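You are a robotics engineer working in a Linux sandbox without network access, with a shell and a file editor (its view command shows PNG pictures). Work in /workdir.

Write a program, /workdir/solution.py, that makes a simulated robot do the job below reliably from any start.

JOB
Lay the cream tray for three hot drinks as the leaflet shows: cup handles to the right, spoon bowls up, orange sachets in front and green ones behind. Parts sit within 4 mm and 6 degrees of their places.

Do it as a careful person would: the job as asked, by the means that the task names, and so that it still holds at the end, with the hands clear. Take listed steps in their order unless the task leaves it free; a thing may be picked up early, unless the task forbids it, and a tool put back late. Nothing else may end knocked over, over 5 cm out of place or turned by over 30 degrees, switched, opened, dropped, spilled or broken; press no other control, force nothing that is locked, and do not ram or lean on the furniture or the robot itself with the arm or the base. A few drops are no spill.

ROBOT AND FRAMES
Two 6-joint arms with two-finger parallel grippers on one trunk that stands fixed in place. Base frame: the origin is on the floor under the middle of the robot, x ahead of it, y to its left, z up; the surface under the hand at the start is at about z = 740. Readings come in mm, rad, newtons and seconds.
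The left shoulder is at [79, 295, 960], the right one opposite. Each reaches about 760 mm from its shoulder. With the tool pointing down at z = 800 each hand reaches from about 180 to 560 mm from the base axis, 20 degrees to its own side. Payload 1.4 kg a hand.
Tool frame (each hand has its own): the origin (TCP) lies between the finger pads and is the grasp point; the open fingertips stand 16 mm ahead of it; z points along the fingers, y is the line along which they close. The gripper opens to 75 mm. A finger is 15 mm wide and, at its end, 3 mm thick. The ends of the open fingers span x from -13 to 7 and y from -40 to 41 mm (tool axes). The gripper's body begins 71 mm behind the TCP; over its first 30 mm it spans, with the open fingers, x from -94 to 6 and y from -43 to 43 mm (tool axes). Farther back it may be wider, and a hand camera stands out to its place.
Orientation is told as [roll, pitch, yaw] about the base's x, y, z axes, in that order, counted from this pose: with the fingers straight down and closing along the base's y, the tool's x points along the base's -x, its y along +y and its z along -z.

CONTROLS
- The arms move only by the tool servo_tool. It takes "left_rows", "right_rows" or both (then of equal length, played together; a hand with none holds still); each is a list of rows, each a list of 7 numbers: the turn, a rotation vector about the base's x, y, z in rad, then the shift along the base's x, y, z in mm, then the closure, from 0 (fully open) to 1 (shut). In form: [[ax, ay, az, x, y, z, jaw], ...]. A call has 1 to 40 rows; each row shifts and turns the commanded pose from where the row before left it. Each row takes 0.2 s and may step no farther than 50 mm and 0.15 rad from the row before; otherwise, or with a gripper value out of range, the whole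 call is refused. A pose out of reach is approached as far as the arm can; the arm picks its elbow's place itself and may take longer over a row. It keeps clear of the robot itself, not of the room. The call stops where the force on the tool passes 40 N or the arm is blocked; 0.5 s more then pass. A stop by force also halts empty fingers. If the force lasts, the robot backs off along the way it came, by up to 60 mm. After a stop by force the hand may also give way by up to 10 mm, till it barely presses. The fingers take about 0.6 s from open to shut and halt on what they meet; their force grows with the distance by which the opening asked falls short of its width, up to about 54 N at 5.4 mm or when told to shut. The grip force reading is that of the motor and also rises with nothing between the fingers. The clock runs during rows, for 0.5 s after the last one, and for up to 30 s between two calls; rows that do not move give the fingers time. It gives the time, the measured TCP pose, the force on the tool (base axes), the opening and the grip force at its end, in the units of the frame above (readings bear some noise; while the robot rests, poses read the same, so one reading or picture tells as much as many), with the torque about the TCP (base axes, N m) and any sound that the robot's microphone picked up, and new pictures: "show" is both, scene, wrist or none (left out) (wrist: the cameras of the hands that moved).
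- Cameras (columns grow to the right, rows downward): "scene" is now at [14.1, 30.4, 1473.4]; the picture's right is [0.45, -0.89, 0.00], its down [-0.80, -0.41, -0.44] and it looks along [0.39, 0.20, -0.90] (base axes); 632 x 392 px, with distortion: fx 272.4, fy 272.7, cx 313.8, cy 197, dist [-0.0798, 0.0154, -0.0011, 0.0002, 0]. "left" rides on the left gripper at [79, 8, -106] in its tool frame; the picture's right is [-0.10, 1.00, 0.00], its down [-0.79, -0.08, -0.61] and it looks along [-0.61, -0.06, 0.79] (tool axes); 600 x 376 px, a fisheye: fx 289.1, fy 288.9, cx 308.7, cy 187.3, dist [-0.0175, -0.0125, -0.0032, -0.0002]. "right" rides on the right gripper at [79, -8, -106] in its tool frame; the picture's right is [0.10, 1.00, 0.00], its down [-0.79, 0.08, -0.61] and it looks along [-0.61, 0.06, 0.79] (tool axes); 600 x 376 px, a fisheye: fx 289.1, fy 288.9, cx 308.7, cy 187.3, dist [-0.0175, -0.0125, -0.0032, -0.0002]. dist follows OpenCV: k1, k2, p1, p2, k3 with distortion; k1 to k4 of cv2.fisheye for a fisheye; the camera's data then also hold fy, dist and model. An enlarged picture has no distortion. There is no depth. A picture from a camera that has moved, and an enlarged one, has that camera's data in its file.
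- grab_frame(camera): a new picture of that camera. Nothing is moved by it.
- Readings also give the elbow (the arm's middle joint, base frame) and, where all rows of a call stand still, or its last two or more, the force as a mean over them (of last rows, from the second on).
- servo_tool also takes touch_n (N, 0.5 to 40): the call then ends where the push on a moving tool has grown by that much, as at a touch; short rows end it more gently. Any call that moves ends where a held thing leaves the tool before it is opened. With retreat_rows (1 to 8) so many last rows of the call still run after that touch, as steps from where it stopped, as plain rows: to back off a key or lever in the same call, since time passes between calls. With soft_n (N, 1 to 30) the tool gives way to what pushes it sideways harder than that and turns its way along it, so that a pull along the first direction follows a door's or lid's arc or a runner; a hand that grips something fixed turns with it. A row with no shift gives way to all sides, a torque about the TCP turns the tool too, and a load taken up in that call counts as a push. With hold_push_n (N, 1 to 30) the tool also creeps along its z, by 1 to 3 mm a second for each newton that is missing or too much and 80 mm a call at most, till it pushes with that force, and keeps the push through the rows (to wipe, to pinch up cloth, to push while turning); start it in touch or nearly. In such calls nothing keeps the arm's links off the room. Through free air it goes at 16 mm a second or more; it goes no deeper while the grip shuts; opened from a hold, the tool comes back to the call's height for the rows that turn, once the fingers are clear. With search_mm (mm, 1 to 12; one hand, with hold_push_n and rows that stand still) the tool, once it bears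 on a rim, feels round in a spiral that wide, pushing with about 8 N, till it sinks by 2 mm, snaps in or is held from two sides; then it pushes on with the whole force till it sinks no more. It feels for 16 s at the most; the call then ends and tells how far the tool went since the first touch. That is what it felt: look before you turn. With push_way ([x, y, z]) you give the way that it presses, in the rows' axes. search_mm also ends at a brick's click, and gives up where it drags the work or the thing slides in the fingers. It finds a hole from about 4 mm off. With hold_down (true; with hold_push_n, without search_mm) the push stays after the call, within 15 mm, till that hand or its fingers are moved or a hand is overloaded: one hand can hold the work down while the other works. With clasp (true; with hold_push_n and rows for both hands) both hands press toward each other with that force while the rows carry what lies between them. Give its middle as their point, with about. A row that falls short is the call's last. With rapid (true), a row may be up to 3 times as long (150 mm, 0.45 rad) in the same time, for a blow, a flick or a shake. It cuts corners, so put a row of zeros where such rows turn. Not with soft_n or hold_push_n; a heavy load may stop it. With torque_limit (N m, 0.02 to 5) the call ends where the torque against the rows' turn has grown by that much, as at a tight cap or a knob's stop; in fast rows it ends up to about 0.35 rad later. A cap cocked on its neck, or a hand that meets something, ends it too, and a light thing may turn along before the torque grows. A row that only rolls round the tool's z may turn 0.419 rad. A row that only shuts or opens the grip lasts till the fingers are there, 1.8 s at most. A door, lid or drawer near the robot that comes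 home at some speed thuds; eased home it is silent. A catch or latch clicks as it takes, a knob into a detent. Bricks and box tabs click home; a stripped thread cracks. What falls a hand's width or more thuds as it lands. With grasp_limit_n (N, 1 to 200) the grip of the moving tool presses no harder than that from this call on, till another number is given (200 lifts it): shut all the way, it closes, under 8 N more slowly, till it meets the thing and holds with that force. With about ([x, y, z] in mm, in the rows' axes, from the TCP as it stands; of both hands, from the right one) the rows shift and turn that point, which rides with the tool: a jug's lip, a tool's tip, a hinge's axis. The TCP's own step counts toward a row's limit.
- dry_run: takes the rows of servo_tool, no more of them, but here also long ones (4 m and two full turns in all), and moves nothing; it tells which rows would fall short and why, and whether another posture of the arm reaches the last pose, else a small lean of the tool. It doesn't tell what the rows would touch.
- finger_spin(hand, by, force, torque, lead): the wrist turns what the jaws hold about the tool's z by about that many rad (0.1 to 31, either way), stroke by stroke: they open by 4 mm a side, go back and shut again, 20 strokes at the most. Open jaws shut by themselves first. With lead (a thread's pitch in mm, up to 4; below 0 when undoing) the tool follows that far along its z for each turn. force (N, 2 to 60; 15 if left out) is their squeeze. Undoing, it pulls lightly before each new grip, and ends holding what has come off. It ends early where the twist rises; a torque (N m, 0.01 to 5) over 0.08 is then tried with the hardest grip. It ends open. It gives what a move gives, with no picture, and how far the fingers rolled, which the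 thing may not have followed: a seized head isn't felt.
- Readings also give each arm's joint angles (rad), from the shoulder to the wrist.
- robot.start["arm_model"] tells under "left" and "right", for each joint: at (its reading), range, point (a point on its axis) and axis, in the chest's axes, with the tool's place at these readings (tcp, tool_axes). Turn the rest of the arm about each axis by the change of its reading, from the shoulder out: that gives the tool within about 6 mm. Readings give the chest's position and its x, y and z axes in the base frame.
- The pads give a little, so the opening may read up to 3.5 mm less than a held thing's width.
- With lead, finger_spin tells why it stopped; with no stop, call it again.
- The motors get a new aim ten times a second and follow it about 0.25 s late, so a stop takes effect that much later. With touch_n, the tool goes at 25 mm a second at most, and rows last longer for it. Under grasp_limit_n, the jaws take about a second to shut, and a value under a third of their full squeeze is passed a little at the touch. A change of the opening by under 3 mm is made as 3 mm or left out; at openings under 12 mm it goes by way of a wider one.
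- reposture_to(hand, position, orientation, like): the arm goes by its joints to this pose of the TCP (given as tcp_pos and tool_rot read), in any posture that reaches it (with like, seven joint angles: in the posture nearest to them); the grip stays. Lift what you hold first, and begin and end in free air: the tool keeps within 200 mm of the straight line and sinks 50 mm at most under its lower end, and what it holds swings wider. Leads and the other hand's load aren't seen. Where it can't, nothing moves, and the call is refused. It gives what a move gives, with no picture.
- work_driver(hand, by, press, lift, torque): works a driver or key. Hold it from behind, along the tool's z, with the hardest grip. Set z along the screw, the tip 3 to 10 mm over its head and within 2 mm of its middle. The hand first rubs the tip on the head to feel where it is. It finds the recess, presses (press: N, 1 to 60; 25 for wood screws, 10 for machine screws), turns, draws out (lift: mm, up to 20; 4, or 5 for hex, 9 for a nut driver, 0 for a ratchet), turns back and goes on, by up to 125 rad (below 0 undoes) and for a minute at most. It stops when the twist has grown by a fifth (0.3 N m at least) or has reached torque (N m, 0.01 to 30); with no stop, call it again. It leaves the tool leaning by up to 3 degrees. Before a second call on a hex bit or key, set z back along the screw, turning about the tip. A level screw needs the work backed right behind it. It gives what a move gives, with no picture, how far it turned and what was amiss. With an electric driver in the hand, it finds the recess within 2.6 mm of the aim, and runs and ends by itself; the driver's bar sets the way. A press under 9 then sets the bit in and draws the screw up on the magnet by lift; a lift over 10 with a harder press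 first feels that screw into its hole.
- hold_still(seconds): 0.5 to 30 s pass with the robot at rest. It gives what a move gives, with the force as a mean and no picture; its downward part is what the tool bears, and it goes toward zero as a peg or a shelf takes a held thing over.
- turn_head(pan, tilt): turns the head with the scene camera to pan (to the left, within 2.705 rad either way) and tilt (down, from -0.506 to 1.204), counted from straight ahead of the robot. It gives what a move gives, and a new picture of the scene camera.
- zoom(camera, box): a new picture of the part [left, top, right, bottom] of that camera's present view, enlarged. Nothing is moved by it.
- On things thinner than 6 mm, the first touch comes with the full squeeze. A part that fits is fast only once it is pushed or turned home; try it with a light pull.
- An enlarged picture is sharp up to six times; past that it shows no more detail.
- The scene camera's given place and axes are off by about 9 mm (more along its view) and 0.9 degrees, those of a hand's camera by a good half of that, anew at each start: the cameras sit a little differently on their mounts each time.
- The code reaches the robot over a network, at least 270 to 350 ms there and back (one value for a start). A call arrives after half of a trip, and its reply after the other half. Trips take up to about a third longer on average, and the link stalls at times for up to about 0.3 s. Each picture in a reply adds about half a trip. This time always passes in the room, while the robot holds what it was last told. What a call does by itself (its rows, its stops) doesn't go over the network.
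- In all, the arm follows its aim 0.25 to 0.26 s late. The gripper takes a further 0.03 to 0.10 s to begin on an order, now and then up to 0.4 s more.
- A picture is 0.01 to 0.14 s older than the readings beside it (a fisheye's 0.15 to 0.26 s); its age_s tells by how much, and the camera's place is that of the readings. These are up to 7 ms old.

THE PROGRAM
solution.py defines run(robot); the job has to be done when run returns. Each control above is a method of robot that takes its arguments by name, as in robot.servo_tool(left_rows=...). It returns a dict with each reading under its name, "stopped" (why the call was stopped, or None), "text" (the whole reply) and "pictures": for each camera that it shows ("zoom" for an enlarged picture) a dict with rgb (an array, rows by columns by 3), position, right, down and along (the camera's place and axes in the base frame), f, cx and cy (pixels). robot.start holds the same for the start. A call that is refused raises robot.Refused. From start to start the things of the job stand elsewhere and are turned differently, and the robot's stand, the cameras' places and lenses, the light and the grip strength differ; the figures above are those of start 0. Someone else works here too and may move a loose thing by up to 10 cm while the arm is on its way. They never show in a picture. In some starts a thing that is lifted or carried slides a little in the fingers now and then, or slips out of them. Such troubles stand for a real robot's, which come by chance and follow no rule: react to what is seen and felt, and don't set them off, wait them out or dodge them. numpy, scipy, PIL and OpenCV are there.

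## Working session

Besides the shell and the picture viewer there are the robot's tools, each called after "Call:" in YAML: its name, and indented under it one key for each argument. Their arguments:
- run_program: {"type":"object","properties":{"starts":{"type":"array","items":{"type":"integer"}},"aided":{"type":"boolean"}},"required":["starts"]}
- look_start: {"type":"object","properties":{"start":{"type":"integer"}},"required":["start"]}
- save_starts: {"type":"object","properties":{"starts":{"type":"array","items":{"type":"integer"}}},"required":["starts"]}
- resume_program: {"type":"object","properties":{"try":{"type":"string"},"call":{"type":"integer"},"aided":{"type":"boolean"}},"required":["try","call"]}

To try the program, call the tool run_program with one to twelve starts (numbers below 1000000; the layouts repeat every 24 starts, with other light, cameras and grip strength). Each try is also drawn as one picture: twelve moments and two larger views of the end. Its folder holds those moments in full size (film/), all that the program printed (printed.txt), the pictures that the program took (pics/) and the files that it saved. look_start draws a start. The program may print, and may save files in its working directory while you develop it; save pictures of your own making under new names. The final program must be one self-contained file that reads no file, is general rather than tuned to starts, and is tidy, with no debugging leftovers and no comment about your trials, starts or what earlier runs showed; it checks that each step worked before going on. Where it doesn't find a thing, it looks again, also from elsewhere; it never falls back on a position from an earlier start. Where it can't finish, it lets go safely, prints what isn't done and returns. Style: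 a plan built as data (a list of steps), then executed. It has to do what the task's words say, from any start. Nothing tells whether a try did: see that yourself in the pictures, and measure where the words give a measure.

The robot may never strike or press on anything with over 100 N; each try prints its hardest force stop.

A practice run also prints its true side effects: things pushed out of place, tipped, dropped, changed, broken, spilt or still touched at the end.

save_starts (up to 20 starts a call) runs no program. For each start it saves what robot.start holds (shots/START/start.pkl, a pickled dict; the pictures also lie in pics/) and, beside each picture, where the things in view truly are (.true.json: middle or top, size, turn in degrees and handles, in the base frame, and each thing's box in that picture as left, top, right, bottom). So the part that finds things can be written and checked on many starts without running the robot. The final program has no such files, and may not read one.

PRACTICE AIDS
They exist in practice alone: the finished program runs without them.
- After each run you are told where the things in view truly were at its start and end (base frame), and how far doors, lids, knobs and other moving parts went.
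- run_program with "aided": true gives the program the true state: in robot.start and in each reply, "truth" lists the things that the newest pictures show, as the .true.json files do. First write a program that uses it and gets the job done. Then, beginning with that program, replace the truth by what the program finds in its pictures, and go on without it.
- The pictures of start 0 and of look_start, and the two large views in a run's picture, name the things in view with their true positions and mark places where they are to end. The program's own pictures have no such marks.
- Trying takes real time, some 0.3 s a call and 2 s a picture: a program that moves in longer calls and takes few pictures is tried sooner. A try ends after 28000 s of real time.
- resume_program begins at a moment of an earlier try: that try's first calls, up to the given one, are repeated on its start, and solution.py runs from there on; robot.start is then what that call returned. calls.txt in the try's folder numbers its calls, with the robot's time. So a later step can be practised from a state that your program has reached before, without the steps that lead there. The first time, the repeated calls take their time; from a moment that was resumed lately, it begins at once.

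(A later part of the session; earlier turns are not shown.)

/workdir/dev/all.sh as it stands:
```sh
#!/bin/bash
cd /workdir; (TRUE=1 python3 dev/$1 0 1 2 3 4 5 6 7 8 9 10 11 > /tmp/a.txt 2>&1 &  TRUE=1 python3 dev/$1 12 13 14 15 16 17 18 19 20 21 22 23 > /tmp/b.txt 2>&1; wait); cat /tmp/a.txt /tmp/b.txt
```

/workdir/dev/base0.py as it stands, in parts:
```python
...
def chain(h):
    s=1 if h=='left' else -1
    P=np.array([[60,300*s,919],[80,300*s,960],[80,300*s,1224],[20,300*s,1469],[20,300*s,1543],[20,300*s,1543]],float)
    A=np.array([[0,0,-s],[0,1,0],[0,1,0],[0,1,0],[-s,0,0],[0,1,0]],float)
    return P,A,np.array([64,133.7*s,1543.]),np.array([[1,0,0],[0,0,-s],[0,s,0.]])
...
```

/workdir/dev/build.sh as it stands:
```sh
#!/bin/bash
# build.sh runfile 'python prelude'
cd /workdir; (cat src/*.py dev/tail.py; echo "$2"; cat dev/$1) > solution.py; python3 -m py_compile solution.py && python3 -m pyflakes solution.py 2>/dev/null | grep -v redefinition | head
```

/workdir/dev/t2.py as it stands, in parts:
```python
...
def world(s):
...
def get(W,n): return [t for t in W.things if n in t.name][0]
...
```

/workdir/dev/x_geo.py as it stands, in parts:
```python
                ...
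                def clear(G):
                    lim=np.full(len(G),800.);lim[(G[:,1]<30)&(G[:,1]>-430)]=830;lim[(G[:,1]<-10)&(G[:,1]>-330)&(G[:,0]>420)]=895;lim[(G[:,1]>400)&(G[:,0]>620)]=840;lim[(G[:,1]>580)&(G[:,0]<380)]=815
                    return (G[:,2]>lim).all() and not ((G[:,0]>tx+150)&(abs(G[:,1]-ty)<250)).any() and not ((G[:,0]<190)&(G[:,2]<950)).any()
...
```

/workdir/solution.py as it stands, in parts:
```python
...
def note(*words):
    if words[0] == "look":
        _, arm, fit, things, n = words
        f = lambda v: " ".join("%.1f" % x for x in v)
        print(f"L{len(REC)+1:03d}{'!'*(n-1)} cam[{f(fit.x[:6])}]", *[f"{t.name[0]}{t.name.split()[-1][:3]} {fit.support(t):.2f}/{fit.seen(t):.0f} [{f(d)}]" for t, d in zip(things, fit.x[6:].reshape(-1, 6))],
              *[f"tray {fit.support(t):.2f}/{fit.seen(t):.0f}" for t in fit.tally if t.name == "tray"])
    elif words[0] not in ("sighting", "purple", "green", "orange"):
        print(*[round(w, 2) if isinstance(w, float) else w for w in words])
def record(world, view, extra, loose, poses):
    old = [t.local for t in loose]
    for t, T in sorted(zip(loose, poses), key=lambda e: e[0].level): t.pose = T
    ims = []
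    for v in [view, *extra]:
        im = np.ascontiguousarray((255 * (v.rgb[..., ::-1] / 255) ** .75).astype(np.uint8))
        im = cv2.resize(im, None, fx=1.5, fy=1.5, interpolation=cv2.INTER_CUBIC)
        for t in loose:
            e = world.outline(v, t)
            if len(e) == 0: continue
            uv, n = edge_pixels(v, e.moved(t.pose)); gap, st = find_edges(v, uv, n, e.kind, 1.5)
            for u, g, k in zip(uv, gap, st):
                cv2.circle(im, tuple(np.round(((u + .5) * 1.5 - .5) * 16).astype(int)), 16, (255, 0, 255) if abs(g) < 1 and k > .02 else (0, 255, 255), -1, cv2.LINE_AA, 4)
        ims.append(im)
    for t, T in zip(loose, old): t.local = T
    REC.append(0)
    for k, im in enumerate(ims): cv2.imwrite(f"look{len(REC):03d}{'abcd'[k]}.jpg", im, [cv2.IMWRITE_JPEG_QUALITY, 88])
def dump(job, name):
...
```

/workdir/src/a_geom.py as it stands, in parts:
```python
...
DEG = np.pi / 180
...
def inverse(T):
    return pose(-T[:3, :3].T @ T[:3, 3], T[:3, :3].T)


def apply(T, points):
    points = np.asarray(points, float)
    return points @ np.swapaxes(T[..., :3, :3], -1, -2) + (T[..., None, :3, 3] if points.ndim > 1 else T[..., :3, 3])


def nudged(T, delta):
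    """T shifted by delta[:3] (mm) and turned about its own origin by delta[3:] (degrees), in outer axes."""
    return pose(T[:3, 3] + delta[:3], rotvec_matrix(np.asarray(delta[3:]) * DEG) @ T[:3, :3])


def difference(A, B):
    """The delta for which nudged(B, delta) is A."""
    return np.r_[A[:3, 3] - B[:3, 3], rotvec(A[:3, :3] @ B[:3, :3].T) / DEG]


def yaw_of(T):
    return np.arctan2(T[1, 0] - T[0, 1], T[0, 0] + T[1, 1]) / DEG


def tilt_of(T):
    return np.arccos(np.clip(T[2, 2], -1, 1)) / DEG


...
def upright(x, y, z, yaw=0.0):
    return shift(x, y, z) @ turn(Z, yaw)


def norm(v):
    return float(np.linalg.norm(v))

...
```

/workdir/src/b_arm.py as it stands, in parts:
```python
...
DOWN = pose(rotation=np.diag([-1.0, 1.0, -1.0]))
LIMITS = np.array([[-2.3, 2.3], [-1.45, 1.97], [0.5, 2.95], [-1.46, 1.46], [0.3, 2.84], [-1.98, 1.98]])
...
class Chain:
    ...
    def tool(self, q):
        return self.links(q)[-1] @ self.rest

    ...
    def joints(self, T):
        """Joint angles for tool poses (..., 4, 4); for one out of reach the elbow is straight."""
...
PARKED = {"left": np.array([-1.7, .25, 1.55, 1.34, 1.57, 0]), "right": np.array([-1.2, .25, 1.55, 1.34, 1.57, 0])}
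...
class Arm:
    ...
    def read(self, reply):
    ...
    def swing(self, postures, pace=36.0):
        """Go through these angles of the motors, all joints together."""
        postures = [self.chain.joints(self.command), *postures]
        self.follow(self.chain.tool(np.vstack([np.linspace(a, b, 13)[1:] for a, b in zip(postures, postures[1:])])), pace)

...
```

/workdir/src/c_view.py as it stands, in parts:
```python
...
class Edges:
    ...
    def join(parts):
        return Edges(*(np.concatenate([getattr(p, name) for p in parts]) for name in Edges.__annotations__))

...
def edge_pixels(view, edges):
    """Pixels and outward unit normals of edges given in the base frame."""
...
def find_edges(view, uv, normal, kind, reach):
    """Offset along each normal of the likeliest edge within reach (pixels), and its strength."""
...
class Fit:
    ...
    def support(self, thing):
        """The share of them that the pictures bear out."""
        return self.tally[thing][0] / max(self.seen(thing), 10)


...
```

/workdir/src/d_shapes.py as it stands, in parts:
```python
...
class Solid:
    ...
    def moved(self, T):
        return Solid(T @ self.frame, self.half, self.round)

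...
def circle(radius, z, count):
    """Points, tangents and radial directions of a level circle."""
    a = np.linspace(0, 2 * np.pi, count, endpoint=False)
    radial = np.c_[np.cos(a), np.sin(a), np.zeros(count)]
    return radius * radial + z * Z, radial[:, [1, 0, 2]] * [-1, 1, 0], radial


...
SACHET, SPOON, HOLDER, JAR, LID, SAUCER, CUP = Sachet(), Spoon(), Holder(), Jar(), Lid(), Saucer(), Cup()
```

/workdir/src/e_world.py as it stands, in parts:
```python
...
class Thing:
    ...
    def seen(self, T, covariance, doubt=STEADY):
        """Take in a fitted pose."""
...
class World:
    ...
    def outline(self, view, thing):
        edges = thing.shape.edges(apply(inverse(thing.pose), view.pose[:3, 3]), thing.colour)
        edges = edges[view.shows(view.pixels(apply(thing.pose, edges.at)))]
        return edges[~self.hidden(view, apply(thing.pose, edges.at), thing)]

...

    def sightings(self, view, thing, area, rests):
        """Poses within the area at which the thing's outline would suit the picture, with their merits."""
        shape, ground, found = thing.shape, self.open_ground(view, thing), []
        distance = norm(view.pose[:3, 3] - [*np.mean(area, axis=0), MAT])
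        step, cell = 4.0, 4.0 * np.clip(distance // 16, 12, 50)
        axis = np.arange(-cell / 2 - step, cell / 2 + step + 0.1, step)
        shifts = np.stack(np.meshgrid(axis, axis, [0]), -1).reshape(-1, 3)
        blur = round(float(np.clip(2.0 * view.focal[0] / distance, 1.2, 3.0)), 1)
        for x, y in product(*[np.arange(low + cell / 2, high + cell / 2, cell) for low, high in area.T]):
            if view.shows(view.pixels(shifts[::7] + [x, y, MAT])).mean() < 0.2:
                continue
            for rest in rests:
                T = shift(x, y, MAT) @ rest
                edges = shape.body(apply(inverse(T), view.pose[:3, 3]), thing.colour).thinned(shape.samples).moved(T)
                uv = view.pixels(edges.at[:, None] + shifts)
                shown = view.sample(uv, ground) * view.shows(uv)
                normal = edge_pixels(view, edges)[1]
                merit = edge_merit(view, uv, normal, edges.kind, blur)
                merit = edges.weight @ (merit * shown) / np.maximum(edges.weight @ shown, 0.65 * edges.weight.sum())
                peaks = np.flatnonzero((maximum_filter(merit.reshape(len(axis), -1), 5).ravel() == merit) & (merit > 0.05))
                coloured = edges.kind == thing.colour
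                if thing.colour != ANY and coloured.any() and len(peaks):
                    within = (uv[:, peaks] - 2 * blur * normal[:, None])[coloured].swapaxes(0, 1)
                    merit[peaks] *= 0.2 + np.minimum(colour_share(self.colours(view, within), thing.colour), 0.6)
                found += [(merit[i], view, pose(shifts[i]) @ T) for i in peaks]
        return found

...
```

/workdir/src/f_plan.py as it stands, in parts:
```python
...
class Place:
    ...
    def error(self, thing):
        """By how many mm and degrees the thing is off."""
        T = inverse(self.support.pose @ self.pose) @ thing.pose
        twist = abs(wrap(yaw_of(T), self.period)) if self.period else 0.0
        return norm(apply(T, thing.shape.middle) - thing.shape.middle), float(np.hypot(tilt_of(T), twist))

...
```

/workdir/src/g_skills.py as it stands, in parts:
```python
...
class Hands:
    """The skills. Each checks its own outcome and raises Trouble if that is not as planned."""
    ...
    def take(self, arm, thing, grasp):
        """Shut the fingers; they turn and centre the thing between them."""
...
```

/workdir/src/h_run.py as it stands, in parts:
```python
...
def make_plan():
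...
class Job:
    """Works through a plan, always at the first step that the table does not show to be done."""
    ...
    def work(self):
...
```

```bash
cd /workdir/dev; cat > tail.py <<'EOF'


import pickle, time, traceback, sys
np.set_printoptions(precision=1, suppress=True, linewidth=200, floatmode="fixed")
REC, DEV = [], dict(log=sys.stdout, truth={}, calls=0, clock=0, doubts=[], out=[], job=None)
def say(*w): print(*[round(x, 2) if isinstance(x, float) else x for x in w], file=DEV["log"])
def fmt(v): return " ".join("%.1f" % x for x in v)
def short(t): return t.name[0] + t.name.split()[-1][:3]
def true_local(thing):
    """true pose of the thing's box centre in the true tray frame: x y z yaw tilt"""
    T = DEV["truth"].get("list") or []
    tr = [x for x in T if "tray" in x["name"]]
    if not tr or not DEV["job"]: return ""
    F = inverse(upright(*tr[0]["centre"][:2], 749, tr[0]["yaw"] + 90)); mine = apply(inverse(DEV["job"].world.tray.pose), thing.middle)
    c = [x for x in T if thing.name in x["name"]]
    if not c: return ""
    x = min(c, key=lambda x: norm(apply(F, x["centre"]) - mine))
    return "TRUE " + fmt([*apply(F, x["centre"]), x["yaw"] - tr[0]["yaw"], x["tilt"]])
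def believed(thing):
    T = inverse(DEV["job"].world.tray.pose) @ thing.pose
    return "mine " + fmt([*apply(T, thing.shape.middle), yaw_of(T), tilt_of(T)])
def note(*words):
    k = words[0]
    if k == "doubt":
        DEV["doubts"].append(words[1:]); return
    if DEV["doubts"]:
        say("doubts", *[f"{n[0]}{n.split()[-1][:3]} {q:.2f}/{s:.0f}" for n, q, s in DEV["doubts"] if q < 0.62]); DEV["doubts"].clear()
    if k == "look":
        _, arm, fit, things, n = words
        say(f"L{len(REC)+1:03d}{'!'*(n-1)} c{DEV['calls']} cam[{fmt(fit.x[:6])}]", *[f"{short(t)} {fit.support(t):.2f}/{fit.seen(t):.0f} [{fmt(d)}]" for t, d in zip(things, fit.x[6:].reshape(-1, 6))],
            *[f"tray {fit.support(t):.2f}/{fit.seen(t):.0f}" for t in fit.tally if t.name == "tray"])
    elif k == "job": DEV["job"] = words[1]
    elif k == "end": dump(words[1], "end")
    elif k == "measure":
        _, t, fit = words; say("measure", t.name, f"{fit.support(t):.2f}/{fit.seen(t):.0f} [{fmt(fit.x[6:])}]", believed(t), true_local(t))
    elif k == "placed":
        _, place, t = words; e = place.error(t); say("placed", t.name, "%.1f/%.1f" % e, believed(t), true_local(t)); DEV["out"].append("%s %.1f/%.1f" % (short(t), *e))
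    elif k == "  lower":
        s = words[-1].support
        say(*words[:-1], *([believed(s), true_local(s)] if s.shape is HOLDER else []))
    elif k == "=====":
        if len(REC) and not DEV.get("surveyed"): DEV["surveyed"] = 1; dump(DEV["job"], "survey")
        say(*words, "call", DEV["calls"], "clock", DEV["clock"], "cpu", round(time.process_time()))
    elif k.startswith("TROUBLE"):
        tb = traceback.extract_tb(words[1].__traceback__)
        say(k, repr(words[1]), "call", DEV["calls"], *[f"{f.name}:{f.lineno}" for f in tb]); DEV["out"].append(f"<{words[1]}>")
    elif k not in ("sighting", "purple", "green", "orange") or DEV.get("surveyed"):
        say(*words)
        if k in ("MOVED", "FOUND"): DEV["out"].append(f"<{k} {words[1]} {words[2] if k == 'FOUND' else ''}>")
def record(world, view, extra, loose, poses):
    old = [t.local for t in loose]
    for t, T in sorted(zip(loose, poses), key=lambda e: e[0].level): t.pose = T
    ims = []
    for v in [view, *extra]:
        im = np.ascontiguousarray((255 * (v.rgb[..., ::-1] / 255) ** .75).astype(np.uint8))
        im = cv2.resize(im, None, fx=1.5, fy=1.5, interpolation=cv2.INTER_CUBIC)
        for t in loose:
            e = world.outline(v, t)
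            if len(e) == 0: continue
            uv, n = edge_pixels(v, e.moved(t.pose)); gap, st = find_edges(v, uv, n, e.kind, 1.5)
            for u, g, k in zip(uv, gap, st):
                cv2.circle(im, tuple(np.round(((u + .5) * 1.5 - .5) * 16).astype(int)), 16, (255, 0, 255) if abs(g) < 1 and k > .02 else (0, 255, 255), -1, cv2.LINE_AA, 4)
        ims.append(im)
    for t, T in zip(loose, old): t.local = T
    REC.append(0)
    for k, im in enumerate(ims): cv2.imwrite(f"look{len(REC):03d}{'abcd'[k]}.jpg", im, [cv2.IMWRITE_JPEG_QUALITY, 88])
def dump(job, name):
    W = job.world
    if W.scene is None: return
    pickle.dump(dict(things=[(t.name, type(t.shape).__name__, t.colour, t.pose, t.covariance) for t in W.things], scene=W.scene.pose, whites={(k.name if k else None): v for k, v in W.whites.items()},
                     supports=[W.things.index(t.support) if t.support else None for t in W.things],
                     arms=[(a.errors, a.covariance, a.q) for a in W.arms]), open(name + ".pkl", "wb"))
class Spy:
    def __init__(self, robot): self.robot, self.start, self.Refused = robot, robot.start, robot.Refused
    def __getattr__(self, name):
        def call(**k):
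            DEV["calls"] += 1
            r = getattr(self.robot, name)(**k)
            if r.get("truth") and any("tray" in x["name"] for x in r["truth"]): DEV["truth"]["list"] = r["truth"]
            DEV["clock"] = r.get("clock", DEV["clock"])
            extra = [l for l in r.get("text", "").splitlines() if any(w in l.lower() for w in ("sound", "heard", "thud", "click"))]
            if extra: say("  SOUND", DEV["calls"], *extra)
            return r
        return call
EOF
cat > r_a.py <<'EOF'

real_run = run
def run(robot):
    global make_plan
    DEV["log"] = open("log.txt", "w", buffering=1)
    if "ONLY" in globals():
        full = make_plan(); make_plan = lambda: [s for s in full if any(w in s.name for w in ONLY)]
    try:
        real_run(Spy(robot))
    except Exception:
        traceback.print_exc(file=DEV["log"]); print("CRASH", traceback.format_exc()[-400:])
    print("; ".join(DEV["out"]), "calls", DEV["calls"], "clock", DEV["clock"])
EOF
cat > t4.py <<'EOF'
exec(open('/workdir/dev/t2.py').read().split("if __na"+"me__")[0])
class Refused(Exception): pass
def job(s,W=None):
    W=W or world(s);W.robot.Refused=Refused;J=Job(W.robot,make_plan());J.world,J.arms,J.hands=W,W.arms,Hands(W);return J
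EOF
cat > smoke.py <<'EOF'
exec(open('/workdir/dev/t4.py').read())
import traceback
def kin(J):
    F=J.world.robot;F.cmd={a.name:a.reading.copy() for a in J.arms};F.state=dict(F.start);F.hold=5;F.calls=0;F.rows=0;F.worst=[]
    def servo_tool(left_rows=None,right_rows=None,**k):
        F.calls+=1
        for a,rows in zip(J.arms,(left_rows,right_rows)):
            if not rows: continue
            assert len(rows)<=40;F.rows+=len(rows)
            for r in rows:
                assert norm(r[3:6])<=50 and norm(r[:3])<=.15 and 0<=r[6]<=1,r
                F.cmd[a.name]=nudged(F.cmd[a.name],[*r[3:6],*np.array(r[:3])/DEG])
                q=a.chain.joints(F.cmd[a.name])
                if norm(difference(a.chain.tool(q),F.cmd[a.name]))>.5 or (q<LIMITS[:,0]-.07).any() or (q>LIMITS[:,1]+.07).any(): print('OUT OF REACH',a.name,q)
            T=F.cmd[a.name];n=a.name;F.state[n+'_tcp_pos']=T[:3,3];F.state[n+'_tool_rot']=Rotation.from_matrix((T@DOWN)[:3,:3]).as_euler('xyz')
            F.state[n+'_joint angles']=np.insert(q,2,0);F.state[n+'_grip_width']=(F.hold if 'grasp_limit_n' in k else F.state[n+'_grip_width']) if r[6]==1 else 75*(1-r[6])
        return dict(F.state,stopped=None)
    F.servo_tool=servo_tool;J.world.look=lambda *a,**k:[];J.world.zoom=lambda *a:None;take=J.hands.take
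    def take2(arm,thing,*a): F.hold=thing.shape.width;return take(arm,thing,*a)
    J.hands.take=take2;J.review=lambda *a,**k:None;J.survey=lambda:None;J.world.measure=lambda *a:None
    for a in J.arms: a.swing([PARKED[a.name]])
if __name__=='__main__':
  for s in map(int,sys.argv[1:]):
    J=job(s);kin(J);t0=time.time();out=[]
    def note(*a):
        if os.environ.get('V'): print(*a)
        if a[0].startswith('TROUBLE'): out.append(f'<{a[1]!r} @{[f.name for f in traceback.extract_tb(a[1].__traceback__)]}>')
        if a[0]=='route' and (a[2]>12 or not a[4] or a[5]): out.append(f'{a[1][0]}{a[1].split()[-1][:3]}{a[2]:.0f}{a[3][0]}{"" if a[4] else ">"}{"H"*a[5]}')
    if os.environ.get('W'): J.plan=[st for st in J.plan if any(w in st.name for w in os.environ['W'].split(','))]
    try: J.work()
    except Trouble as e: out.append(f'STOP {e}')
    print(s,round(time.time()-t0),'s',J.world.robot.calls,'calls',J.world.robot.rows,'rows',*out,flush=True)
EOF
cd ..; time TRUE=1 python3 dev/smoke.py 0
```

```text
0 16 s 842 calls 4901 rows osac8r> sspo11l> sspo14l> sspo14l>
real	0m16.210s
user	0m15.838s
sys	0m0.293s
```

```bash
cd /workdir; dev/all.sh smoke.py; dev/build.sh r_a.py ''; wc solution.py
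```

```text
0 15 s 842 calls 4901 rows osac8r> sspo11l> sspo14l> sspo14l>
1 20 s 917 calls 5493 rows psac13l gsac14r> psac13r> osac17r> sspo21l> sspo15rH sspo20r>H
2 17 s 859 calls 5058 rows gsac7r> osac8r> sspo11l> sspo16rH sspo18l>
3 19 s 876 calls 5165 rows gsac7r> osac8r> sspo11l> sspo16rH sspo18r>H
4 24 s 935 calls 5665 rows psac15l gsac16r> psac14r> osac19r> sspo24r>H sspo16rH sspo18r>H
5 16 s 843 calls 4909 rows osac7r> sspo10l> sspo16l> sspo15l>
6 20 s 861 calls 5117 rows gsac8r> osac10r> sspo13l> sspo16rH sspo18l>
7 13 s 839 calls 4846 rows osac8r> sspo10l> sspo12l> sspo12l>
8 21 s 842 calls 5011 rows gsac10r> sspo13l> sspo16rH sspo20r>H
9 21 s 877 calls 5166 rows gsac7r> osac8r> sspo11l> sspo16rH sspo18r>H
10 27 s 935 calls 5667 rows psac15l gsac16r> psac14r> osac19r> sspo24r>H sspo16rH sspo21r>H
11 26 s 861 calls 5109 rows gsac8r> osac10r> sspo13l> sspo16rH sspo18l>
12 24 s 934 calls 5644 rows psac16r> gsac16r> psac22l osac19r> sspo24r>H sspo16rH sspo18r>H
13 21 s 971 calls 5769 rows psac16r> osac14l gsac15r> psac19r> osac18r> sspo25r>H sspo14rH sspo22r>H
14 21 s 970 calls 5754 rows psac16r> osac13l gsac16r> psac20r> osac18r> sspo23r>H sspo15rH sspo21r>H
15 14 s 843 calls 4946 rows osac8r> sspo11l> sspo14l> sspo14l>
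16 18 s 874 calls 5153 rows gsac7r> osac8r> sspo11l> sspo16rH sspo18r>H
17 14 s 842 calls 4936 rows osac8r> sspo11l> sspo14l> sspo14l>
18 22 s 815 calls 4867 rows gsac11r> sspo16rH sspo15rH sspo21r>H
19 19 s 897 calls 5470 rows gsac21r> psac20l> osac24l> sspo22rH sspo20l> sspo16l>
20 21 s 860 calls 5102 rows gsac8r> osac10r> sspo13l> sspo16rH sspo18l>
21 17 s 842 calls 4923 rows osac8r> sspo11l> sspo14l> sspo14l>
22 30 s 969 calls 5729 rows psac16r> osac13l gsac16r> psac19r> osac18r> sspo22r>H sspo15rH sspo19r>H
23 27 s 932 calls 5611 rows gsac19r> psac22l> osac23r> osac13l sspo20r>H sspo21rH sspo17r>H
  2401  14596 119379 solution.py
```

Call:
run_program:
  starts: [25,28,37,42,43,47]
  aided: true

```text
start 25: the program ran to its end; ended at 239 s after 131 calls; force stops 0; side effects: dt sachet is still touched; picture: runs/023_start25/film.png
truly, at the start (base frame, mm): cream guest tray middle [466.0, 186.0, 768.0], turned -90.0 degrees; red saucer middle [413.0, 623.0, 759.0], turned 99.0 degrees; red cup middle [412.0, -79.0, 775.0], turned 60.0 degrees; green saucer middle [531.0, 476.0, 759.0], turned -90.0 degrees; green cup middle [313.0, -202.0, 775.0], turned -15.0 degrees; blue saucer middle [277.0, 480.0, 759.0], turned -3.0 degrees; blue cup middle [313.0, -84.0, 775.0], turned 10.0 degrees; small mesh holder middle [703.0, 495.0, 776.0], turned 71.0 degrees; little spoon middle [490.0, -246.0, 814.0], turned -90.0 degrees; little spoon middle [532.0, -246.0, 814.0], turned -90.0 degrees; little spoon middle [574.0, -246.0, 814.0], turned -90.0 degrees; green sachet middle [544.0, -161.0, 794.0], turned -90.0 degrees; green sachet middle [517.0, -91.0, 794.0], turned -90.0 degrees; purple sachet middle [571.0, -91.0, 794.0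], turned -90.0 degrees; purple sachet middle [517.0, -161.0, 794.0], turned -90.0 degrees; orange sachet middle [571.0, -161.0, 794.0], turned -90.0 degrees
truly, at the end (base frame, mm): cream guest tray middle [466.0, 186.0, 768.0], turned -90.0 degrees; red saucer middle [413.0, 623.0, 759.0], turned 99.0 degrees; red cup middle [412.0, -79.0, 775.0], turned 60.0 degrees; green saucer middle [531.0, 476.0, 759.0], turned -90.0 degrees; green cup middle [313.0, -202.0, 775.0], turned -15.0 degrees; blue saucer middle [277.0, 480.0, 759.0], turned -3.0 degrees; blue cup middle [313.0, -84.0, 775.0], turned 10.0 degrees; small mesh holder middle [703.0, 495.0, 776.0], turned 71.0 degrees; little spoon middle [490.0, -246.0, 814.0], turned -90.0 degrees; little spoon middle [532.0, -246.0, 814.0], turned -90.0 degrees; little spoon middle [574.0, -246.0, 814.0], turned -90.0 degrees; green sachet middle [545.0, -161.0, 794.0], turned -91.0 degrees; green sachet middle [563.0, 171.0, 843.0], turned -90.0 degrees; purple sachet middle [574.0, -92.0, 794.0], turned -91.0 degrees; purple sachet middle [518.0, -161.0, 794.0], turned -91.0 degrees; orange sachet middle [572.0, -162.0, 794.0], turned -91.0 degrees
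CRASH ^^^^^^^^^^^^^^^^^^^^^^^^^^^^^^^^^
  File "solution.py", line 502, in __getitem__
    return Edges(*(getattr(self, name)[chosen] for name in Edges.__annotations__))
  File "solution.py", line 502, in <genexpr>
    return Edges(*(getattr(self, name)[chosen] for name in Edges.__annotations__))
                   ~~~~~~~~~~~~~~~~~~~^^^^^^^^
IndexError: index -1 is out of bounds for axis 0 with size 0

<the tray is not where it should be>; <MOVED box >; <FOUND box True>; <MOVED purple sachet >; <FOUND purple sachet True>; <MOVED orange sachet >; <FOUND orange sachet True>; <MOVED green sachet > calls 131 clock 215.0

start 28: the program ran to its end; ended at 423 s after 224 calls; force stops 0; side effects: none; picture: runs/023_start28/film.png
truly, at the start (base frame, mm): cream guest tray middle [470.0, 170.0, 768.0], turned -90.0 degrees; red saucer middle [479.0, 497.0, 759.0], turned 33.0 degrees; red cup middle [416.0, -95.0, 775.0], turned 60.0 degrees; green saucer middle [650.0, 670.0, 750.0], turned -131.0 degrees; green cup middle [341.0, -207.0, 775.0], turned 0.0 degrees; blue saucer middle [300.0, 469.0, 759.0], turned -69.0 degrees; blue cup middle [317.0, -100.0, 775.0], turned 10.0 degrees; small mesh holder middle [712.0, 491.0, 776.0], turned -28.0 degrees; little spoon middle [494.0, -262.0, 814.0], turned -90.0 degrees; little spoon middle [536.0, -262.0, 814.0], turned -90.0 degrees; little spoon middle [578.0, -262.0, 814.0], turned -90.0 degrees; green sachet middle [548.0, -177.0, 794.0], turned -90.0 degrees; green sachet middle [521.0, -107.0, 794.0], turned -90.0 degrees; purple sachet middle [575.0, -107.0, 794.0], turned -90.0 degrees; purple sachet middle [521.0, -177.0, 794.0], turned -90.0 degrees; orange sachet middle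 [575.0, -177.0, 794.0], turned -90.0 degrees
truly, at the end (base frame, mm): cream guest tray middle [470.0, 170.0, 768.0], turned -90.0 degrees; red saucer middle [479.0, 497.0, 759.0], turned 33.0 degrees; red cup middle [416.0, -95.0, 775.0], turned 60.0 degrees; green saucer middle [650.0, 670.0, 750.0], turned -131.0 degrees; green cup middle [341.0, -207.0, 775.0], turned 0.0 degrees; blue saucer middle [300.0, 469.0, 759.0], turned -69.0 degrees; blue cup middle [317.0, -100.0, 775.0], turned 10.0 degrees; small mesh holder middle [712.0, 491.0, 776.0], turned -28.0 degrees; little spoon middle [494.0, -262.0, 814.0], turned -90.0 degrees; little spoon middle [536.0, -262.0, 814.0], turned -90.0 degrees; little spoon middle [578.0, -262.0, 814.0], turned -90.0 degrees; green sachet middle [548.0, -177.0, 794.0], turned -90.0 degrees; green sachet middle [570.0, 156.0, 795.0], turned -90.0 degrees; purple sachet middle [575.0, -107.0, 794.0], turned -90.0 degrees; purple sachet middle [521.0, -107.0, 794.0], turned -90.0 degrees; orange sachet middle [575.0, -177.0, 794.0], turned -90.0 degrees
CRASH ^^^^^^^^^^^^^^^^^^^^^^^^^^^^^^^^^
  File "solution.py", line 502, in __getitem__
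    return Edges(*(getattr(self, name)[chosen] for name in Edges.__annotations__))
  File "solution.py", line 502, in <genexpr>
    return Edges(*(getattr(self, name)[chosen] for name in Edges.__annotations__))
                   ~~~~~~~~~~~~~~~~~~~^^^^^^^^
IndexError: index -1 is out of bounds for axis 0 with size 0

gsac 0.7/0.8; psac 0.3/0.6; <MOVED green sachet >; <FOUND green sachet True>; gsac 0.8/0.4; <MOVED green sachet > calls 224 clock 415.2

start 37: the program ran to its end; ended at 228 s after 113 calls; force stops 0; side effects: none; picture: runs/023_start37/film.png
truly, at the start (base frame, mm): cream guest tray middle [470.0, 120.0, 768.0], turned -90.0 degrees; red saucer middle [410.0, 515.0, 759.0], turned -90.0 degrees; red cup middle [416.0, -145.0, 775.0], turned 60.0 degrees; green saucer middle [715.0, 418.0, 750.0], turned 171.0 degrees; green cup middle [316.0, -268.0, 775.0], turned -15.0 degrees; blue saucer middle [315.0, 405.0, 759.0], turned -90.0 degrees; blue cup middle [317.0, -150.0, 775.0], turned 10.0 degrees; small mesh holder middle [533.0, 592.0, 783.0], turned 5.0 degrees; little spoon middle [493.0, -312.0, 814.0], turned -90.0 degrees; little spoon middle [535.0, -312.0, 814.0], turned -90.0 degrees; little spoon middle [577.0, -312.0, 814.0], turned -90.0 degrees; green sachet middle [548.0, -227.0, 794.0], turned -90.0 degrees; green sachet middle [521.0, -157.0, 794.0], turned -90.0 degrees; purple sachet middle [575.0, -157.0, 794.0], turned -90.0 degrees; purple sachet middle [521.0, -227.0, 794.0], turned -90.0 degrees; orange sachet middle [575.0, -227.0, 794.0], turned -90.0 degrees
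truly, at the end (base frame, mm): cream guest tray middle [470.0, 120.0, 768.0], turned -90.0 degrees; red saucer middle [410.0, 515.0, 759.0], turned -90.0 degrees; red cup middle [416.0, -145.0, 775.0], turned 60.0 degrees; green saucer middle [715.0, 418.0, 750.0], turned 171.0 degrees; green cup middle [316.0, -268.0, 775.0], turned -15.0 degrees; blue saucer middle [315.0, 405.0, 759.0], turned -90.0 degrees; blue cup middle [317.0, -150.0, 775.0], turned 10.0 degrees; small mesh holder middle [533.0, 592.0, 783.0], turned 5.0 degrees; little spoon middle [493.0, -312.0, 814.0], turned -90.0 degrees; little spoon middle [535.0, -312.0, 814.0], turned -90.0 degrees; little spoon middle [577.0, -312.0, 814.0], turned -90.0 degrees; green sachet middle [548.0, -227.0, 794.0], turned -90.0 degrees; green sachet middle [569.0, 106.0, 795.0], turned -90.0 degrees; purple sachet middle [575.0, -157.0, 794.0], turned -90.0 degrees; purple sachet middle [521.0, -227.0, 794.0], turned -90.0 degrees; orange sachet middle [575.0, -227.0, 794.0], turned -90.0 degrees
CRASH ^^^^^^^^^^^^^^^^^^^^^^^^^^^^^^^^^
  File "solution.py", line 502, in __getitem__
    return Edges(*(getattr(self, name)[chosen] for name in Edges.__annotations__))
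  File "solution.py", line 502, in <genexpr>
    return Edges(*(getattr(self, name)[chosen] for name in Edges.__annotations__))
                   ~~~~~~~~~~~~~~~~~~~^^^^^^^^
IndexError: index -1 is out of bounds for axis 0 with size 0

gsac 0.4/1.0; <MOVED green sachet > calls 113 clock 218.8

start 42: the program ran to its end; ended at 233 s after 121 calls; force stops 0; side effects: none; picture: runs/023_start42/film.png
truly, at the start (base frame, mm): cream guest tray middle [420.0, 120.0, 768.0], turned -90.0 degrees; red saucer middle [383.0, 589.0, 757.0], turned 153.0 degrees; red cup middle [366.0, -145.0, 775.0], turned 60.0 degrees; green saucer middle [485.0, 410.0, 759.0], turned -90.0 degrees; green cup middle [266.0, -268.0, 775.0], turned -15.0 degrees; blue saucer middle [287.0, 421.0, 759.0], turned 110.0 degrees; blue cup middle [267.0, -150.0, 775.0], turned 10.0 degrees; small mesh holder middle [534.0, 628.0, 776.0], turned -21.0 degrees; little spoon middle [443.0, -312.0, 814.0], turned -90.0 degrees; little spoon middle [485.0, -312.0, 814.0], turned -90.0 degrees; little spoon middle [527.0, -312.0, 814.0], turned -90.0 degrees; green sachet middle [498.0, -227.0, 794.0], turned -90.0 degrees; green sachet middle [471.0, -157.0, 794.0], turned -90.0 degrees; purple sachet middle [525.0, -157.0, 794.0], turned -90.0 degrees; purple sachet middle [471.0, -227.0, 794.0], turned -90.0 degrees; orange sachet middle [525.0, -227.0, 794.0], turned -90.0 degrees
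truly, at the end (base frame, mm): cream guest tray middle [420.0, 120.0, 768.0], turned -90.0 degrees; red saucer middle [383.0, 589.0, 757.0], turned 153.0 degrees; red cup middle [366.0, -145.0, 775.0], turned 60.0 degrees; green saucer middle [485.0, 410.0, 759.0], turned -90.0 degrees; green cup middle [266.0, -268.0, 775.0], turned -15.0 degrees; blue saucer middle [287.0, 421.0, 759.0], turned 110.0 degrees; blue cup middle [267.0, -150.0, 775.0], turned 10.0 degrees; small mesh holder middle [534.0, 628.0, 776.0], turned -21.0 degrees; little spoon middle [443.0, -312.0, 814.0], turned -90.0 degrees; little spoon middle [485.0, -312.0, 814.0], turned -90.0 degrees; little spoon middle [527.0, -312.0, 814.0], turned -90.0 degrees; green sachet middle [499.0, -228.0, 794.0], turned -90.0 degrees; green sachet middle [518.0, 106.0, 795.0], turned -90.0 degrees; purple sachet middle [526.0, -158.0, 794.0], turned -90.0 degrees; purple sachet middle [472.0, -228.0, 794.0], turned -90.0 degrees; orange sachet middle [526.0, -228.0, 794.0], turned -90.0 degrees
CRASH ^^^^^^^^^^^^^^^^^^^^^^^^^^^^^^^^^
  File "solution.py", line 502, in __getitem__
    return Edges(*(getattr(self, name)[chosen] for name in Edges.__annotations__))
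  File "solution.py", line 502, in <genexpr>
    return Edges(*(getattr(self, name)[chosen] for name in Edges.__annotations__))
                   ~~~~~~~~~~~~~~~~~~~^^^^^^^^
IndexError: index -1 is out of bounds for axis 0 with size 0

gsac 0.6/0.6; <MOVED green sachet > calls 121 clock 224.9

start 43: the program ran to its end; ended at 225 s after 116 calls; force stops 0; side effects: none; picture: runs/023_start43/film.png
truly, at the start (base frame, mm): cream guest tray middle [468.0, 241.0, 768.0], turned -89.0 degrees; red saucer middle [480.0, 780.0, 750.0], turned -91.0 degrees; red cup middle [417.0, -25.0, 775.0], turned 61.0 degrees; green saucer middle [502.0, 512.0, 759.0], turned 92.0 degrees; green cup middle [319.0, -149.0, 775.0], turned -14.0 degrees; blue saucer middle [311.0, 524.0, 759.0], turned -89.0 degrees; blue cup middle [318.0, -31.0, 775.0], turned 11.0 degrees; small mesh holder middle [700.0, 599.0, 776.0], turned -65.0 degrees; little spoon middle [496.0, -191.0, 814.0], turned -89.0 degrees; little spoon middle [538.0, -191.0, 814.0], turned -89.0 degrees; green sachet middle [550.0, -106.0, 794.0], turned -89.0 degrees; green sachet middle [522.0, -36.0, 794.0], turned -89.0 degrees; purple sachet middle [576.0, -35.0, 794.0], turned -89.0 degrees; purple sachet middle [523.0, -106.0, 794.0], turned -89.0 degrees; orange sachet middle [577.0, -105.0, 794.0], turned -89.0 degrees; orange sachet middle [549.0, -36.0, 794.0], turned -89.0 degrees
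truly, at the end (base frame, mm): cream guest tray middle [468.0, 241.0, 768.0], turned -89.0 degrees; red saucer middle [480.0, 780.0, 750.0], turned -91.0 degrees; red cup middle [417.0, -25.0, 775.0], turned 61.0 degrees; green saucer middle [502.0, 512.0, 759.0], turned 92.0 degrees; green cup middle [319.0, -149.0, 775.0], turned -14.0 degrees; blue saucer middle [311.0, 524.0, 759.0], turned -89.0 degrees; blue cup middle [318.0, -31.0, 775.0], turned 11.0 degrees; small mesh holder middle [700.0, 599.0, 776.0], turned -65.0 degrees; little spoon middle [496.0, -191.0, 814.0], turned -89.0 degrees; little spoon middle [538.0, -191.0, 814.0], turned -89.0 degrees; little spoon middle [580.0, -190.0, 814.0], turned -89.0 degrees; green sachet middle [550.0, -106.0, 794.0], turned -89.0 degrees; green sachet middle [565.0, 228.0, 795.0], turned -89.0 degrees; purple sachet middle [576.0, -35.0, 794.0], turned -89.0 degrees; purple sachet middle [523.0, -106.0, 794.0], turned -89.0 degrees; orange sachet middle [577.0, -105.0, 794.0], turned -89.0 degrees
CRASH ^^^^^^^^^^^^^^^^^^^^^^^^^^^^^^^^^
  File "solution.py", line 502, in __getitem__
    return Edges(*(getattr(self, name)[chosen] for name in Edges.__annotations__))
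  File "solution.py", line 502, in <genexpr>
    return Edges(*(getattr(self, name)[chosen] for name in Edges.__annotations__))
                   ~~~~~~~~~~~~~~~~~~~^^^^^^^^
IndexError: index -1 is out of bounds for axis 0 with size 0

gsac 3.3/3.3; <MOVED green sachet > calls 116 clock 218.3

start 47: the program ran to its end; ended at 2943 s after 1635 calls; force stops 0; side effects: none; picture: runs/023_start47/film.png
truly, at the start (base frame, mm): cream guest tray middle [470.0, 220.0, 768.0], turned -90.0 degrees; red saucer middle [410.0, 615.0, 759.0], turned -90.0 degrees; red cup middle [416.0, -45.0, 775.0], turned 60.0 degrees; green saucer middle [578.0, 554.0, 759.0], turned 57.0 degrees; green cup middle [287.0, -181.0, 775.0], turned -94.0 degrees; blue saucer middle [315.0, 505.0, 759.0], turned -90.0 degrees; blue cup middle [317.0, -50.0, 775.0], turned 10.0 degrees; small mesh holder middle [473.0, 733.0, 776.0], turned -7.0 degrees; little spoon middle [493.0, -212.0, 814.0], turned -90.0 degrees; little spoon middle [535.0, -212.0, 814.0], turned -90.0 degrees; little spoon middle [577.0, -212.0, 814.0], turned -90.0 degrees; green sachet middle [548.0, -127.0, 794.0], turned -90.0 degrees; green sachet middle [521.0, -57.0, 794.0], turned -90.0 degrees; purple sachet middle [575.0, -57.0, 794.0], turned -90.0 degrees; purple sachet middle [521.0, -127.0, 794.0], turned -90.0 degrees; orange sachet middle [575.0, -127.0, 794.0], turned -90.0 degrees
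truly, at the end (base frame, mm): cream guest tray middle [470.0, 220.0, 768.0], turned -90.0 degrees; red saucer middle [407.0, 348.0, 764.0], turned -119.0 degrees; red cup middle [408.0, 335.0, 784.0], turned -92.0 degrees; green saucer middle [408.0, 220.0, 763.0], turned -4.0 degrees; green cup middle [406.0, 208.0, 784.0], turned -91.0 degrees; blue saucer middle [409.0, 92.0, 763.0], turned -105.0 degrees; blue cup middle [407.0, 80.0, 784.0], turned -92.0 degrees; small mesh holder middle [544.0, 369.0, 789.0], turned -92.0 degrees; little spoon middle [566.0, 369.0, 818.0], turned -89.0 degrees; little spoon middle [534.0, 352.0, 818.0], turned 150.0 degrees; little spoon middle [534.0, 386.0, 818.0], turned 30.0 degrees; green sachet middle [567.0, 276.0, 795.0], turned -90.0 degrees; green sachet middle [570.0, 206.0, 795.0], turned -90.0 degrees; purple sachet middle [542.0, 275.0, 795.0], turned -90.0 degrees; purple sachet middle [542.0, 206.0, 795.0], turned -90.0 degrees; orange sachet middle [516.0, 276.0, 795.0], turned -90.0 degrees
gsac 0.6/0.3; psac 0.3/1.2; osac 0.8/1.1; gsac 1.2/0.6; gsac 3.0/4.2; psac 1.1/0.3; psac 1.0/0.6; gsac 2.5/4.6; osac 1.2/1.3; osac 0.9/1.0; hhol 0.6/0.2; sspo 0.6/1.1; sspo 3.1/3.9; sspo 2.4/1.6; sspo 1.3/2.0; sspo 0.7/1.6; sspo 0.9/1.2; wjar 1.2/0.0; yjar 0.7/0.0; wlid 0.2/0.0; <the tray is not where it should be>; ylid 0.5/0.0; bsau 0.9/0.0; gsau 0.7/0.0; rsau 0.6/0.0; sspo 0.6/1.3; rcup 1.6/0.5; gcup 1.2/0.2; bcup 1.2/0.6 calls 1635 clock 2930.4
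```

```bash
cd /workdir; for s in 25 37 42; do echo "## $s"; grep -v "^fingers" runs/023_start$s/log.txt | sed -n '11,200p' | cut -c1-220 | grep -v "^  File\|^    "; done
```

```text
## 25
doubts gsac 0.59/51
===== green sachet 1 call 49 clock 115.9 cpu 27
route green sachet 9.9 left True False
L011! c52 cam[0.1 -1.1 2.3 -0.3 -0.3 0.0] gsac 0.00/0 [-0.0 -0.0 -0.0 -0.0 -0.0 -0.0] bbox 0.62/40 [1.6 18.3 -3.7 0.0 -0.0 -0.2] tray 0.00/0
L012 c54 cam[0.0 -0.5 2.8 -0.3 -0.3 -0.0] gsac 0.00/0 [-0.0 -0.0 -0.0 -0.0 -0.0 -0.0] bbox 0.68/92 [1.3 -6.9 -4.6 -0.0 -0.0 -0.3] tray 0.10/6
  approach [ 7.8 -6.3  1.0 -0.2 -0.9  0.0]
L013 c63 cam[0.0 0.2 1.2 -0.1 -0.2 0.0] gsac 0.00/0 [0.0 0.0 0.0 0.0 0.0 0.0] bbox 0.74/90 [0.1 -0.8 -2.3 -0.0 0.0 -0.2] tray 0.52/27
  at [-0.2 -0.7  0.7  0.4  0.2  0.0] [ 1.1 -0.4  0.4]
  width 5.5
L014! c73 cam[-0.5 -0.1 -0.1 0.0 0.1 -0.0] gsac 0.00/0 [-0.0 -0.0 -0.0 -0.0 -0.0 -0.0] tray 0.00/0
  put cost 4.25 [4.2 inf]
L015! c76 cam[0.0 -2.6 1.6 -0.9 0.2 -0.1] gsac 1.00/67 [-11.6 0.0 2.6 0.0 0.3 -0.1] tray 0.77/740
  lower 92 [ 3.4 11.2 -8.4 -0.8 -0.2 -0.1] [-2.2 -0.8  0.1]
L016 c82 cam[-0.7 -1.1 1.5 -0.1 0.2 -0.0] gsac 0.99/70 [-0.4 -0.0 1.2 0.0 -0.2 0.0] tray 0.72/814
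  lower 40.4 [ 1.3  2.7 -2.5  0.5 -0.7  0.2] [-3.3  0.0 -0.1]
  at rim [ 0.4  0.3  0.5  0.6 -0.8  0.1]
L017! c96 cam[-0.7 -0.2 0.2 -0.0 0.1 0.0] gsac 0.00/0 [-0.0 -0.0 -0.0 -0.0 -0.0 -0.0] tray 0.35/294
TROUBLE Trouble('the tray is not where it should be') call 96 carry_out:2240 put:2029 watch:2003 watch:1916
doubts bbox 0.27/90 bbox 0.28/90
MOVED box
sighting box [ 553.2 -128.5  749.0] 0 0.6
sighting box [ 509.2 -128.5  749.0] 0 0.53
sighting box [ 481.2 -128.5  749.0] 0 0.31
sighting box [577.2  51.5 749.0] 0 0.47
sighting box [ 545.2 -140.5  749.0] 0 0.68
sighting box [ 505.2 -124.5  749.0] 0 0.49
sighting box [ 589.2 -140.5  749.0] 0 0.59
sighting box [525.2 -80.5 749.0] 0 0.48
FOUND box True [ 548.5 -142.9  749.0] 0.0 [ 537.2 -120.5  738.7]
doubts gsau 0.10/5 bsau 0.00/0 hhol 0.60/15 psac 0.32/51 psac 0.24/51
MOVED purple sachet
  sought at purple sachet [ 531.1 -102.3  753.0] 0.0
  sought at purple sachet [ 513.5 -170.1  753.0] 0.75
FOUND purple sachet True [ 512.6 -168.3  753.0] 2.9 [ 513.5 -170.2  753.0]
doubts osac 0.40/52 osac 0.31/51
MOVED orange sachet
  sought at orange sachet [ 531.1 -102.3  753.0] 0.98
  sought at orange sachet [ 557.2 -109.1  753.0] 0.29
FOUND orange sachet True [534.6 -98.7 753.0] 2.42 [ 557.4 -109.3  753.0]
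doubts gsac 0.08/33 gsac 0.10/33
MOVED green sachet
  sought at green sachet [ 557.2 -109.1  753.0] 0.0
  sought at green sachet [ 539.7 -176.8  753.0] 0.29
sighting green sachet [655.9  -5.0 746.0] 0 0.0
sighting green sachet [515.9 -85.0 746.0] 0 0.0
sighting green sachet [667.9  51.0 746.0] 0 0.06
sighting green sachet [503.9  11.0 746.0] 0 0.0
sighting green sachet [667.9  -9.0 744.0] 0 0.0
sighting green sachet [519.9 -85.0 744.0] 0 0.0
sighting green sachet [667.9  59.0 744.0] 0 0.21
sighting green sachet [515.9   7.0 744.0] 0 0.0
Traceback (most recent call last):
<run_path>.Trouble: the tray is not where it should be

During handling of the above exception, another exception occurred:

Traceback (most recent call last):
IndexError: index -1 is out of bounds for axis 0 with size 0
## 37
===== green sachet 1 call 47 clock 112.6 cpu 28
route green sachet 12.6 left True False
L010 c50 cam[-0.4 -0.2 0.2 0.0 0.0 -0.0] gsac 0.00/0 [0.0 0.0 0.0 0.0 0.0 0.0] bbox 1.00/49 [0.9 0.1 -0.5 -0.0 -0.0 -0.2] tray 0.00/0
L011 c52 cam[0.1 -0.0 0.0 0.0 0.0 0.0] gsac 0.00/0 [-0.0 -0.0 -0.0 -0.0 -0.0 -0.0] bbox 0.92/85 [-0.2 0.2 -0.1 -0.0 0.0 -0.0] tray 0.00/0
  approach [ 1.8 -0.4  2.5 -0.2 -0.6  0.1]
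L012 c60 cam[-0.3 -0.5 1.1 -0.0 -0.0 -0.0] gsac 0.00/0 [-0.0 -0.0 -0.0 -0.0 -0.0 -0.0] bbox 0.98/92 [0.5 -0.6 0.6 0.0 0.0 0.1] tray 0.57/23
  at [ 0.6 -0.5  0.0 -0.2 -0.6  0.3] [-0.9  0.0  1.4]
  width 5.3
L013! c69 cam[1.0 0.3 -0.7 0.1 -0.1 0.2] gsac 0.00/0 [-0.0 -0.0 -0.0 -0.0 -0.0 -0.0] tray 0.00/0
  put cost 6.16 [6.2 inf]
L014 c72 cam[-0.3 1.1 0.2 0.2 0.0 -0.1] gsac 0.96/72 [-0.9 0.0 -0.5 -0.0 -0.2 0.1] tray 0.97/721
  lower 92 [-1.2 -2.3  3.8 -0.7 -0.2 -0.4] [-0.7  0.0 -0.4]
L015 c78 cam[-3.2 -0.2 -1.4 -0.0 0.0 -0.1] gsac 0.99/75 [0.1 -0.0 0.2 -0.0 0.4 0.1] tray 0.96/769
  lower 40.4 [ 4.1  0.1  1.5 -0.3 -0.5  0.2] [-2.7  0.1 -0.3]
  at rim [-0.3  0.4  0.4 -0.3 -0.3  0.3]
L016! c92 cam[0.1 0.1 1.0 -0.0 -0.0 -0.0] gsac 0.00/0 [0.0 0.0 0.0 0.0 0.0 0.0] tray 0.60/154
  lower 0 [ 0.3  1.2 -0.4  0.2 -0.7  0.2] [0.3 0.5 2.1]
L017 c101 cam[-1.5 1.2 0.2 0.1 0.0 -0.1] gsac 1.00/53 [-0.2 0.4 -0.0 -0.2 0.1 -0.3] tray 0.88/782
placed green sachet 0.4/1.0 mine 99.4 -14.4 45.6 -0.5 0.9 TRUE 99.0 -14.0 46.0 0.0 0.0
doubts gsac 0.06/53 gsac 0.17/53
MOVED green sachet
  sought at green sachet [562.2 113.3 753.6] 0.11
  sought at green sachet [535.2 113.4 753.6] 0.15
  sought at green sachet [508.2 113.4 753.6] 0.0
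  sought at green sachet [562.4 183.3 753.6] 0.0
  sought at green sachet [535.4 183.4 753.6] 0.0
sighting green sachet [685.8 376.6 746.0] 0 0.32
sighting green sachet [593.8 116.6 744.0] 0 0.12
sighting green sachet [693.8 368.6 744.0] 0 0.32
Traceback (most recent call last):
IndexError: index -1 is out of bounds for axis 0 with size 0
## 42
L011 c48 cam[0.4 0.1 -0.3 -0.0 -0.1 0.0] tray 0.97/544
doubts rcup 0.59/140 gcup 0.61/132
===== green sachet 1 call 51 clock 117.0 cpu 24
route green sachet 7.0 left True False
L012 c54 cam[-0.9 -0.4 0.4 -0.0 0.0 -0.0] gsac 0.00/0 [-0.0 -0.0 -0.0 -0.0 -0.0 -0.0] bbox 0.98/89 [1.9 1.2 -0.9 -0.0 -0.0 -0.0] tray 0.00/0
L013 c56 cam[0.0 -0.1 0.2 -0.0 -0.0 0.0] gsac 0.00/0 [0.0 0.0 0.0 0.0 0.0 0.0] bbox 0.99/86 [-0.1 0.0 -0.3 -0.0 0.0 -0.1] tray 0.00/1
  approach [-0.1  1.1 -1.9  0.0 -0.1 -0.0]
L014 c65 cam[-0.2 -0.7 0.5 -0.0 0.1 0.0] gsac 0.00/0 [-0.0 -0.0 -0.0 -0.0 -0.0 -0.0] bbox 0.91/97 [-0.0 -0.4 0.6 -0.0 -0.0 0.1] tray 0.41/22
  at [ 0.1  0.1  0.7  0.2 -0.1  0.2] [-1.6  0.4 -0.6]
  width 5.3
L015! c74 cam[0.6 0.5 -0.5 0.1 0.0 0.1] gsac 0.00/0 [0.0 0.0 0.0 0.0 0.0 0.0] tray 0.00/0
  put cost 1.72 [1.7 inf]
L016 c77 cam[0.2 0.7 0.2 0.2 -0.0 -0.0] gsac 1.00/70 [-1.6 0.0 0.0 -0.0 -0.6 -0.1] tray 0.96/825
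  lower 92 [-2.7  1.0  1.8 -0.0 -0.3 -0.4] [ 2.6 -0.2 -0.9]
L017 c83 cam[-0.2 -0.5 0.2 0.0 -0.0 -0.0] gsac 1.00/72 [-0.5 0.0 -0.2 0.0 0.0 -0.0] tray 0.95/855
  lower 40.4 [ 1.5 -0.0 -0.5 -0.0 -0.4  0.2] [-0.6 -0.6  1.0]
  at rim [-0.2 -0.0  1.3 -0.1 -0.5  0.1]
L018 c100 cam[-0.1 -0.2 0.1 -0.0 -0.0 0.0] gsac 0.00/0 [-0.0 -0.0 -0.0 -0.0 -0.0 -0.0] tray 0.94/364
  lower 0 [ 0.8  0.5 -0.1  0.3 -0.5  0.2] [0.5 0.7 3.4]
L019 c109 cam[-0.3 0.3 -0.3 0.0 0.1 -0.0] gsac 1.00/53 [-0.0 0.1 -0.0 -0.1 -0.1 -0.1] tray 0.96/876
placed green sachet 0.6/0.6 mine 98.7 -14.1 45.6 -0.3 0.6 TRUE 98.0 -14.0 46.0 0.0 0.0
doubts rcup 0.59/140 gsac 0.11/53 gsac 0.05/53
MOVED green sachet
  sought at green sachet [514.5 101.8 753.6] 0.0
  sought at green sachet [487.5 102.0 753.6] 0.04
  sought at green sachet [460.5 102.2 753.6] 0.0
  sought at green sachet [515.1 171.8 753.6] 0.0
  sought at green sachet [488.1 172.0 753.6] 0.0
sighting green sachet [489.6 365.4 746.0] 0 0.47
sighting green sachet [473.6 365.4 744.0] 0 0.49
sighting green sachet [545.6 105.4 744.0] 0 0.27
Traceback (most recent call last):
IndexError: index -1 is out of bounds for axis 0 with size 0
```

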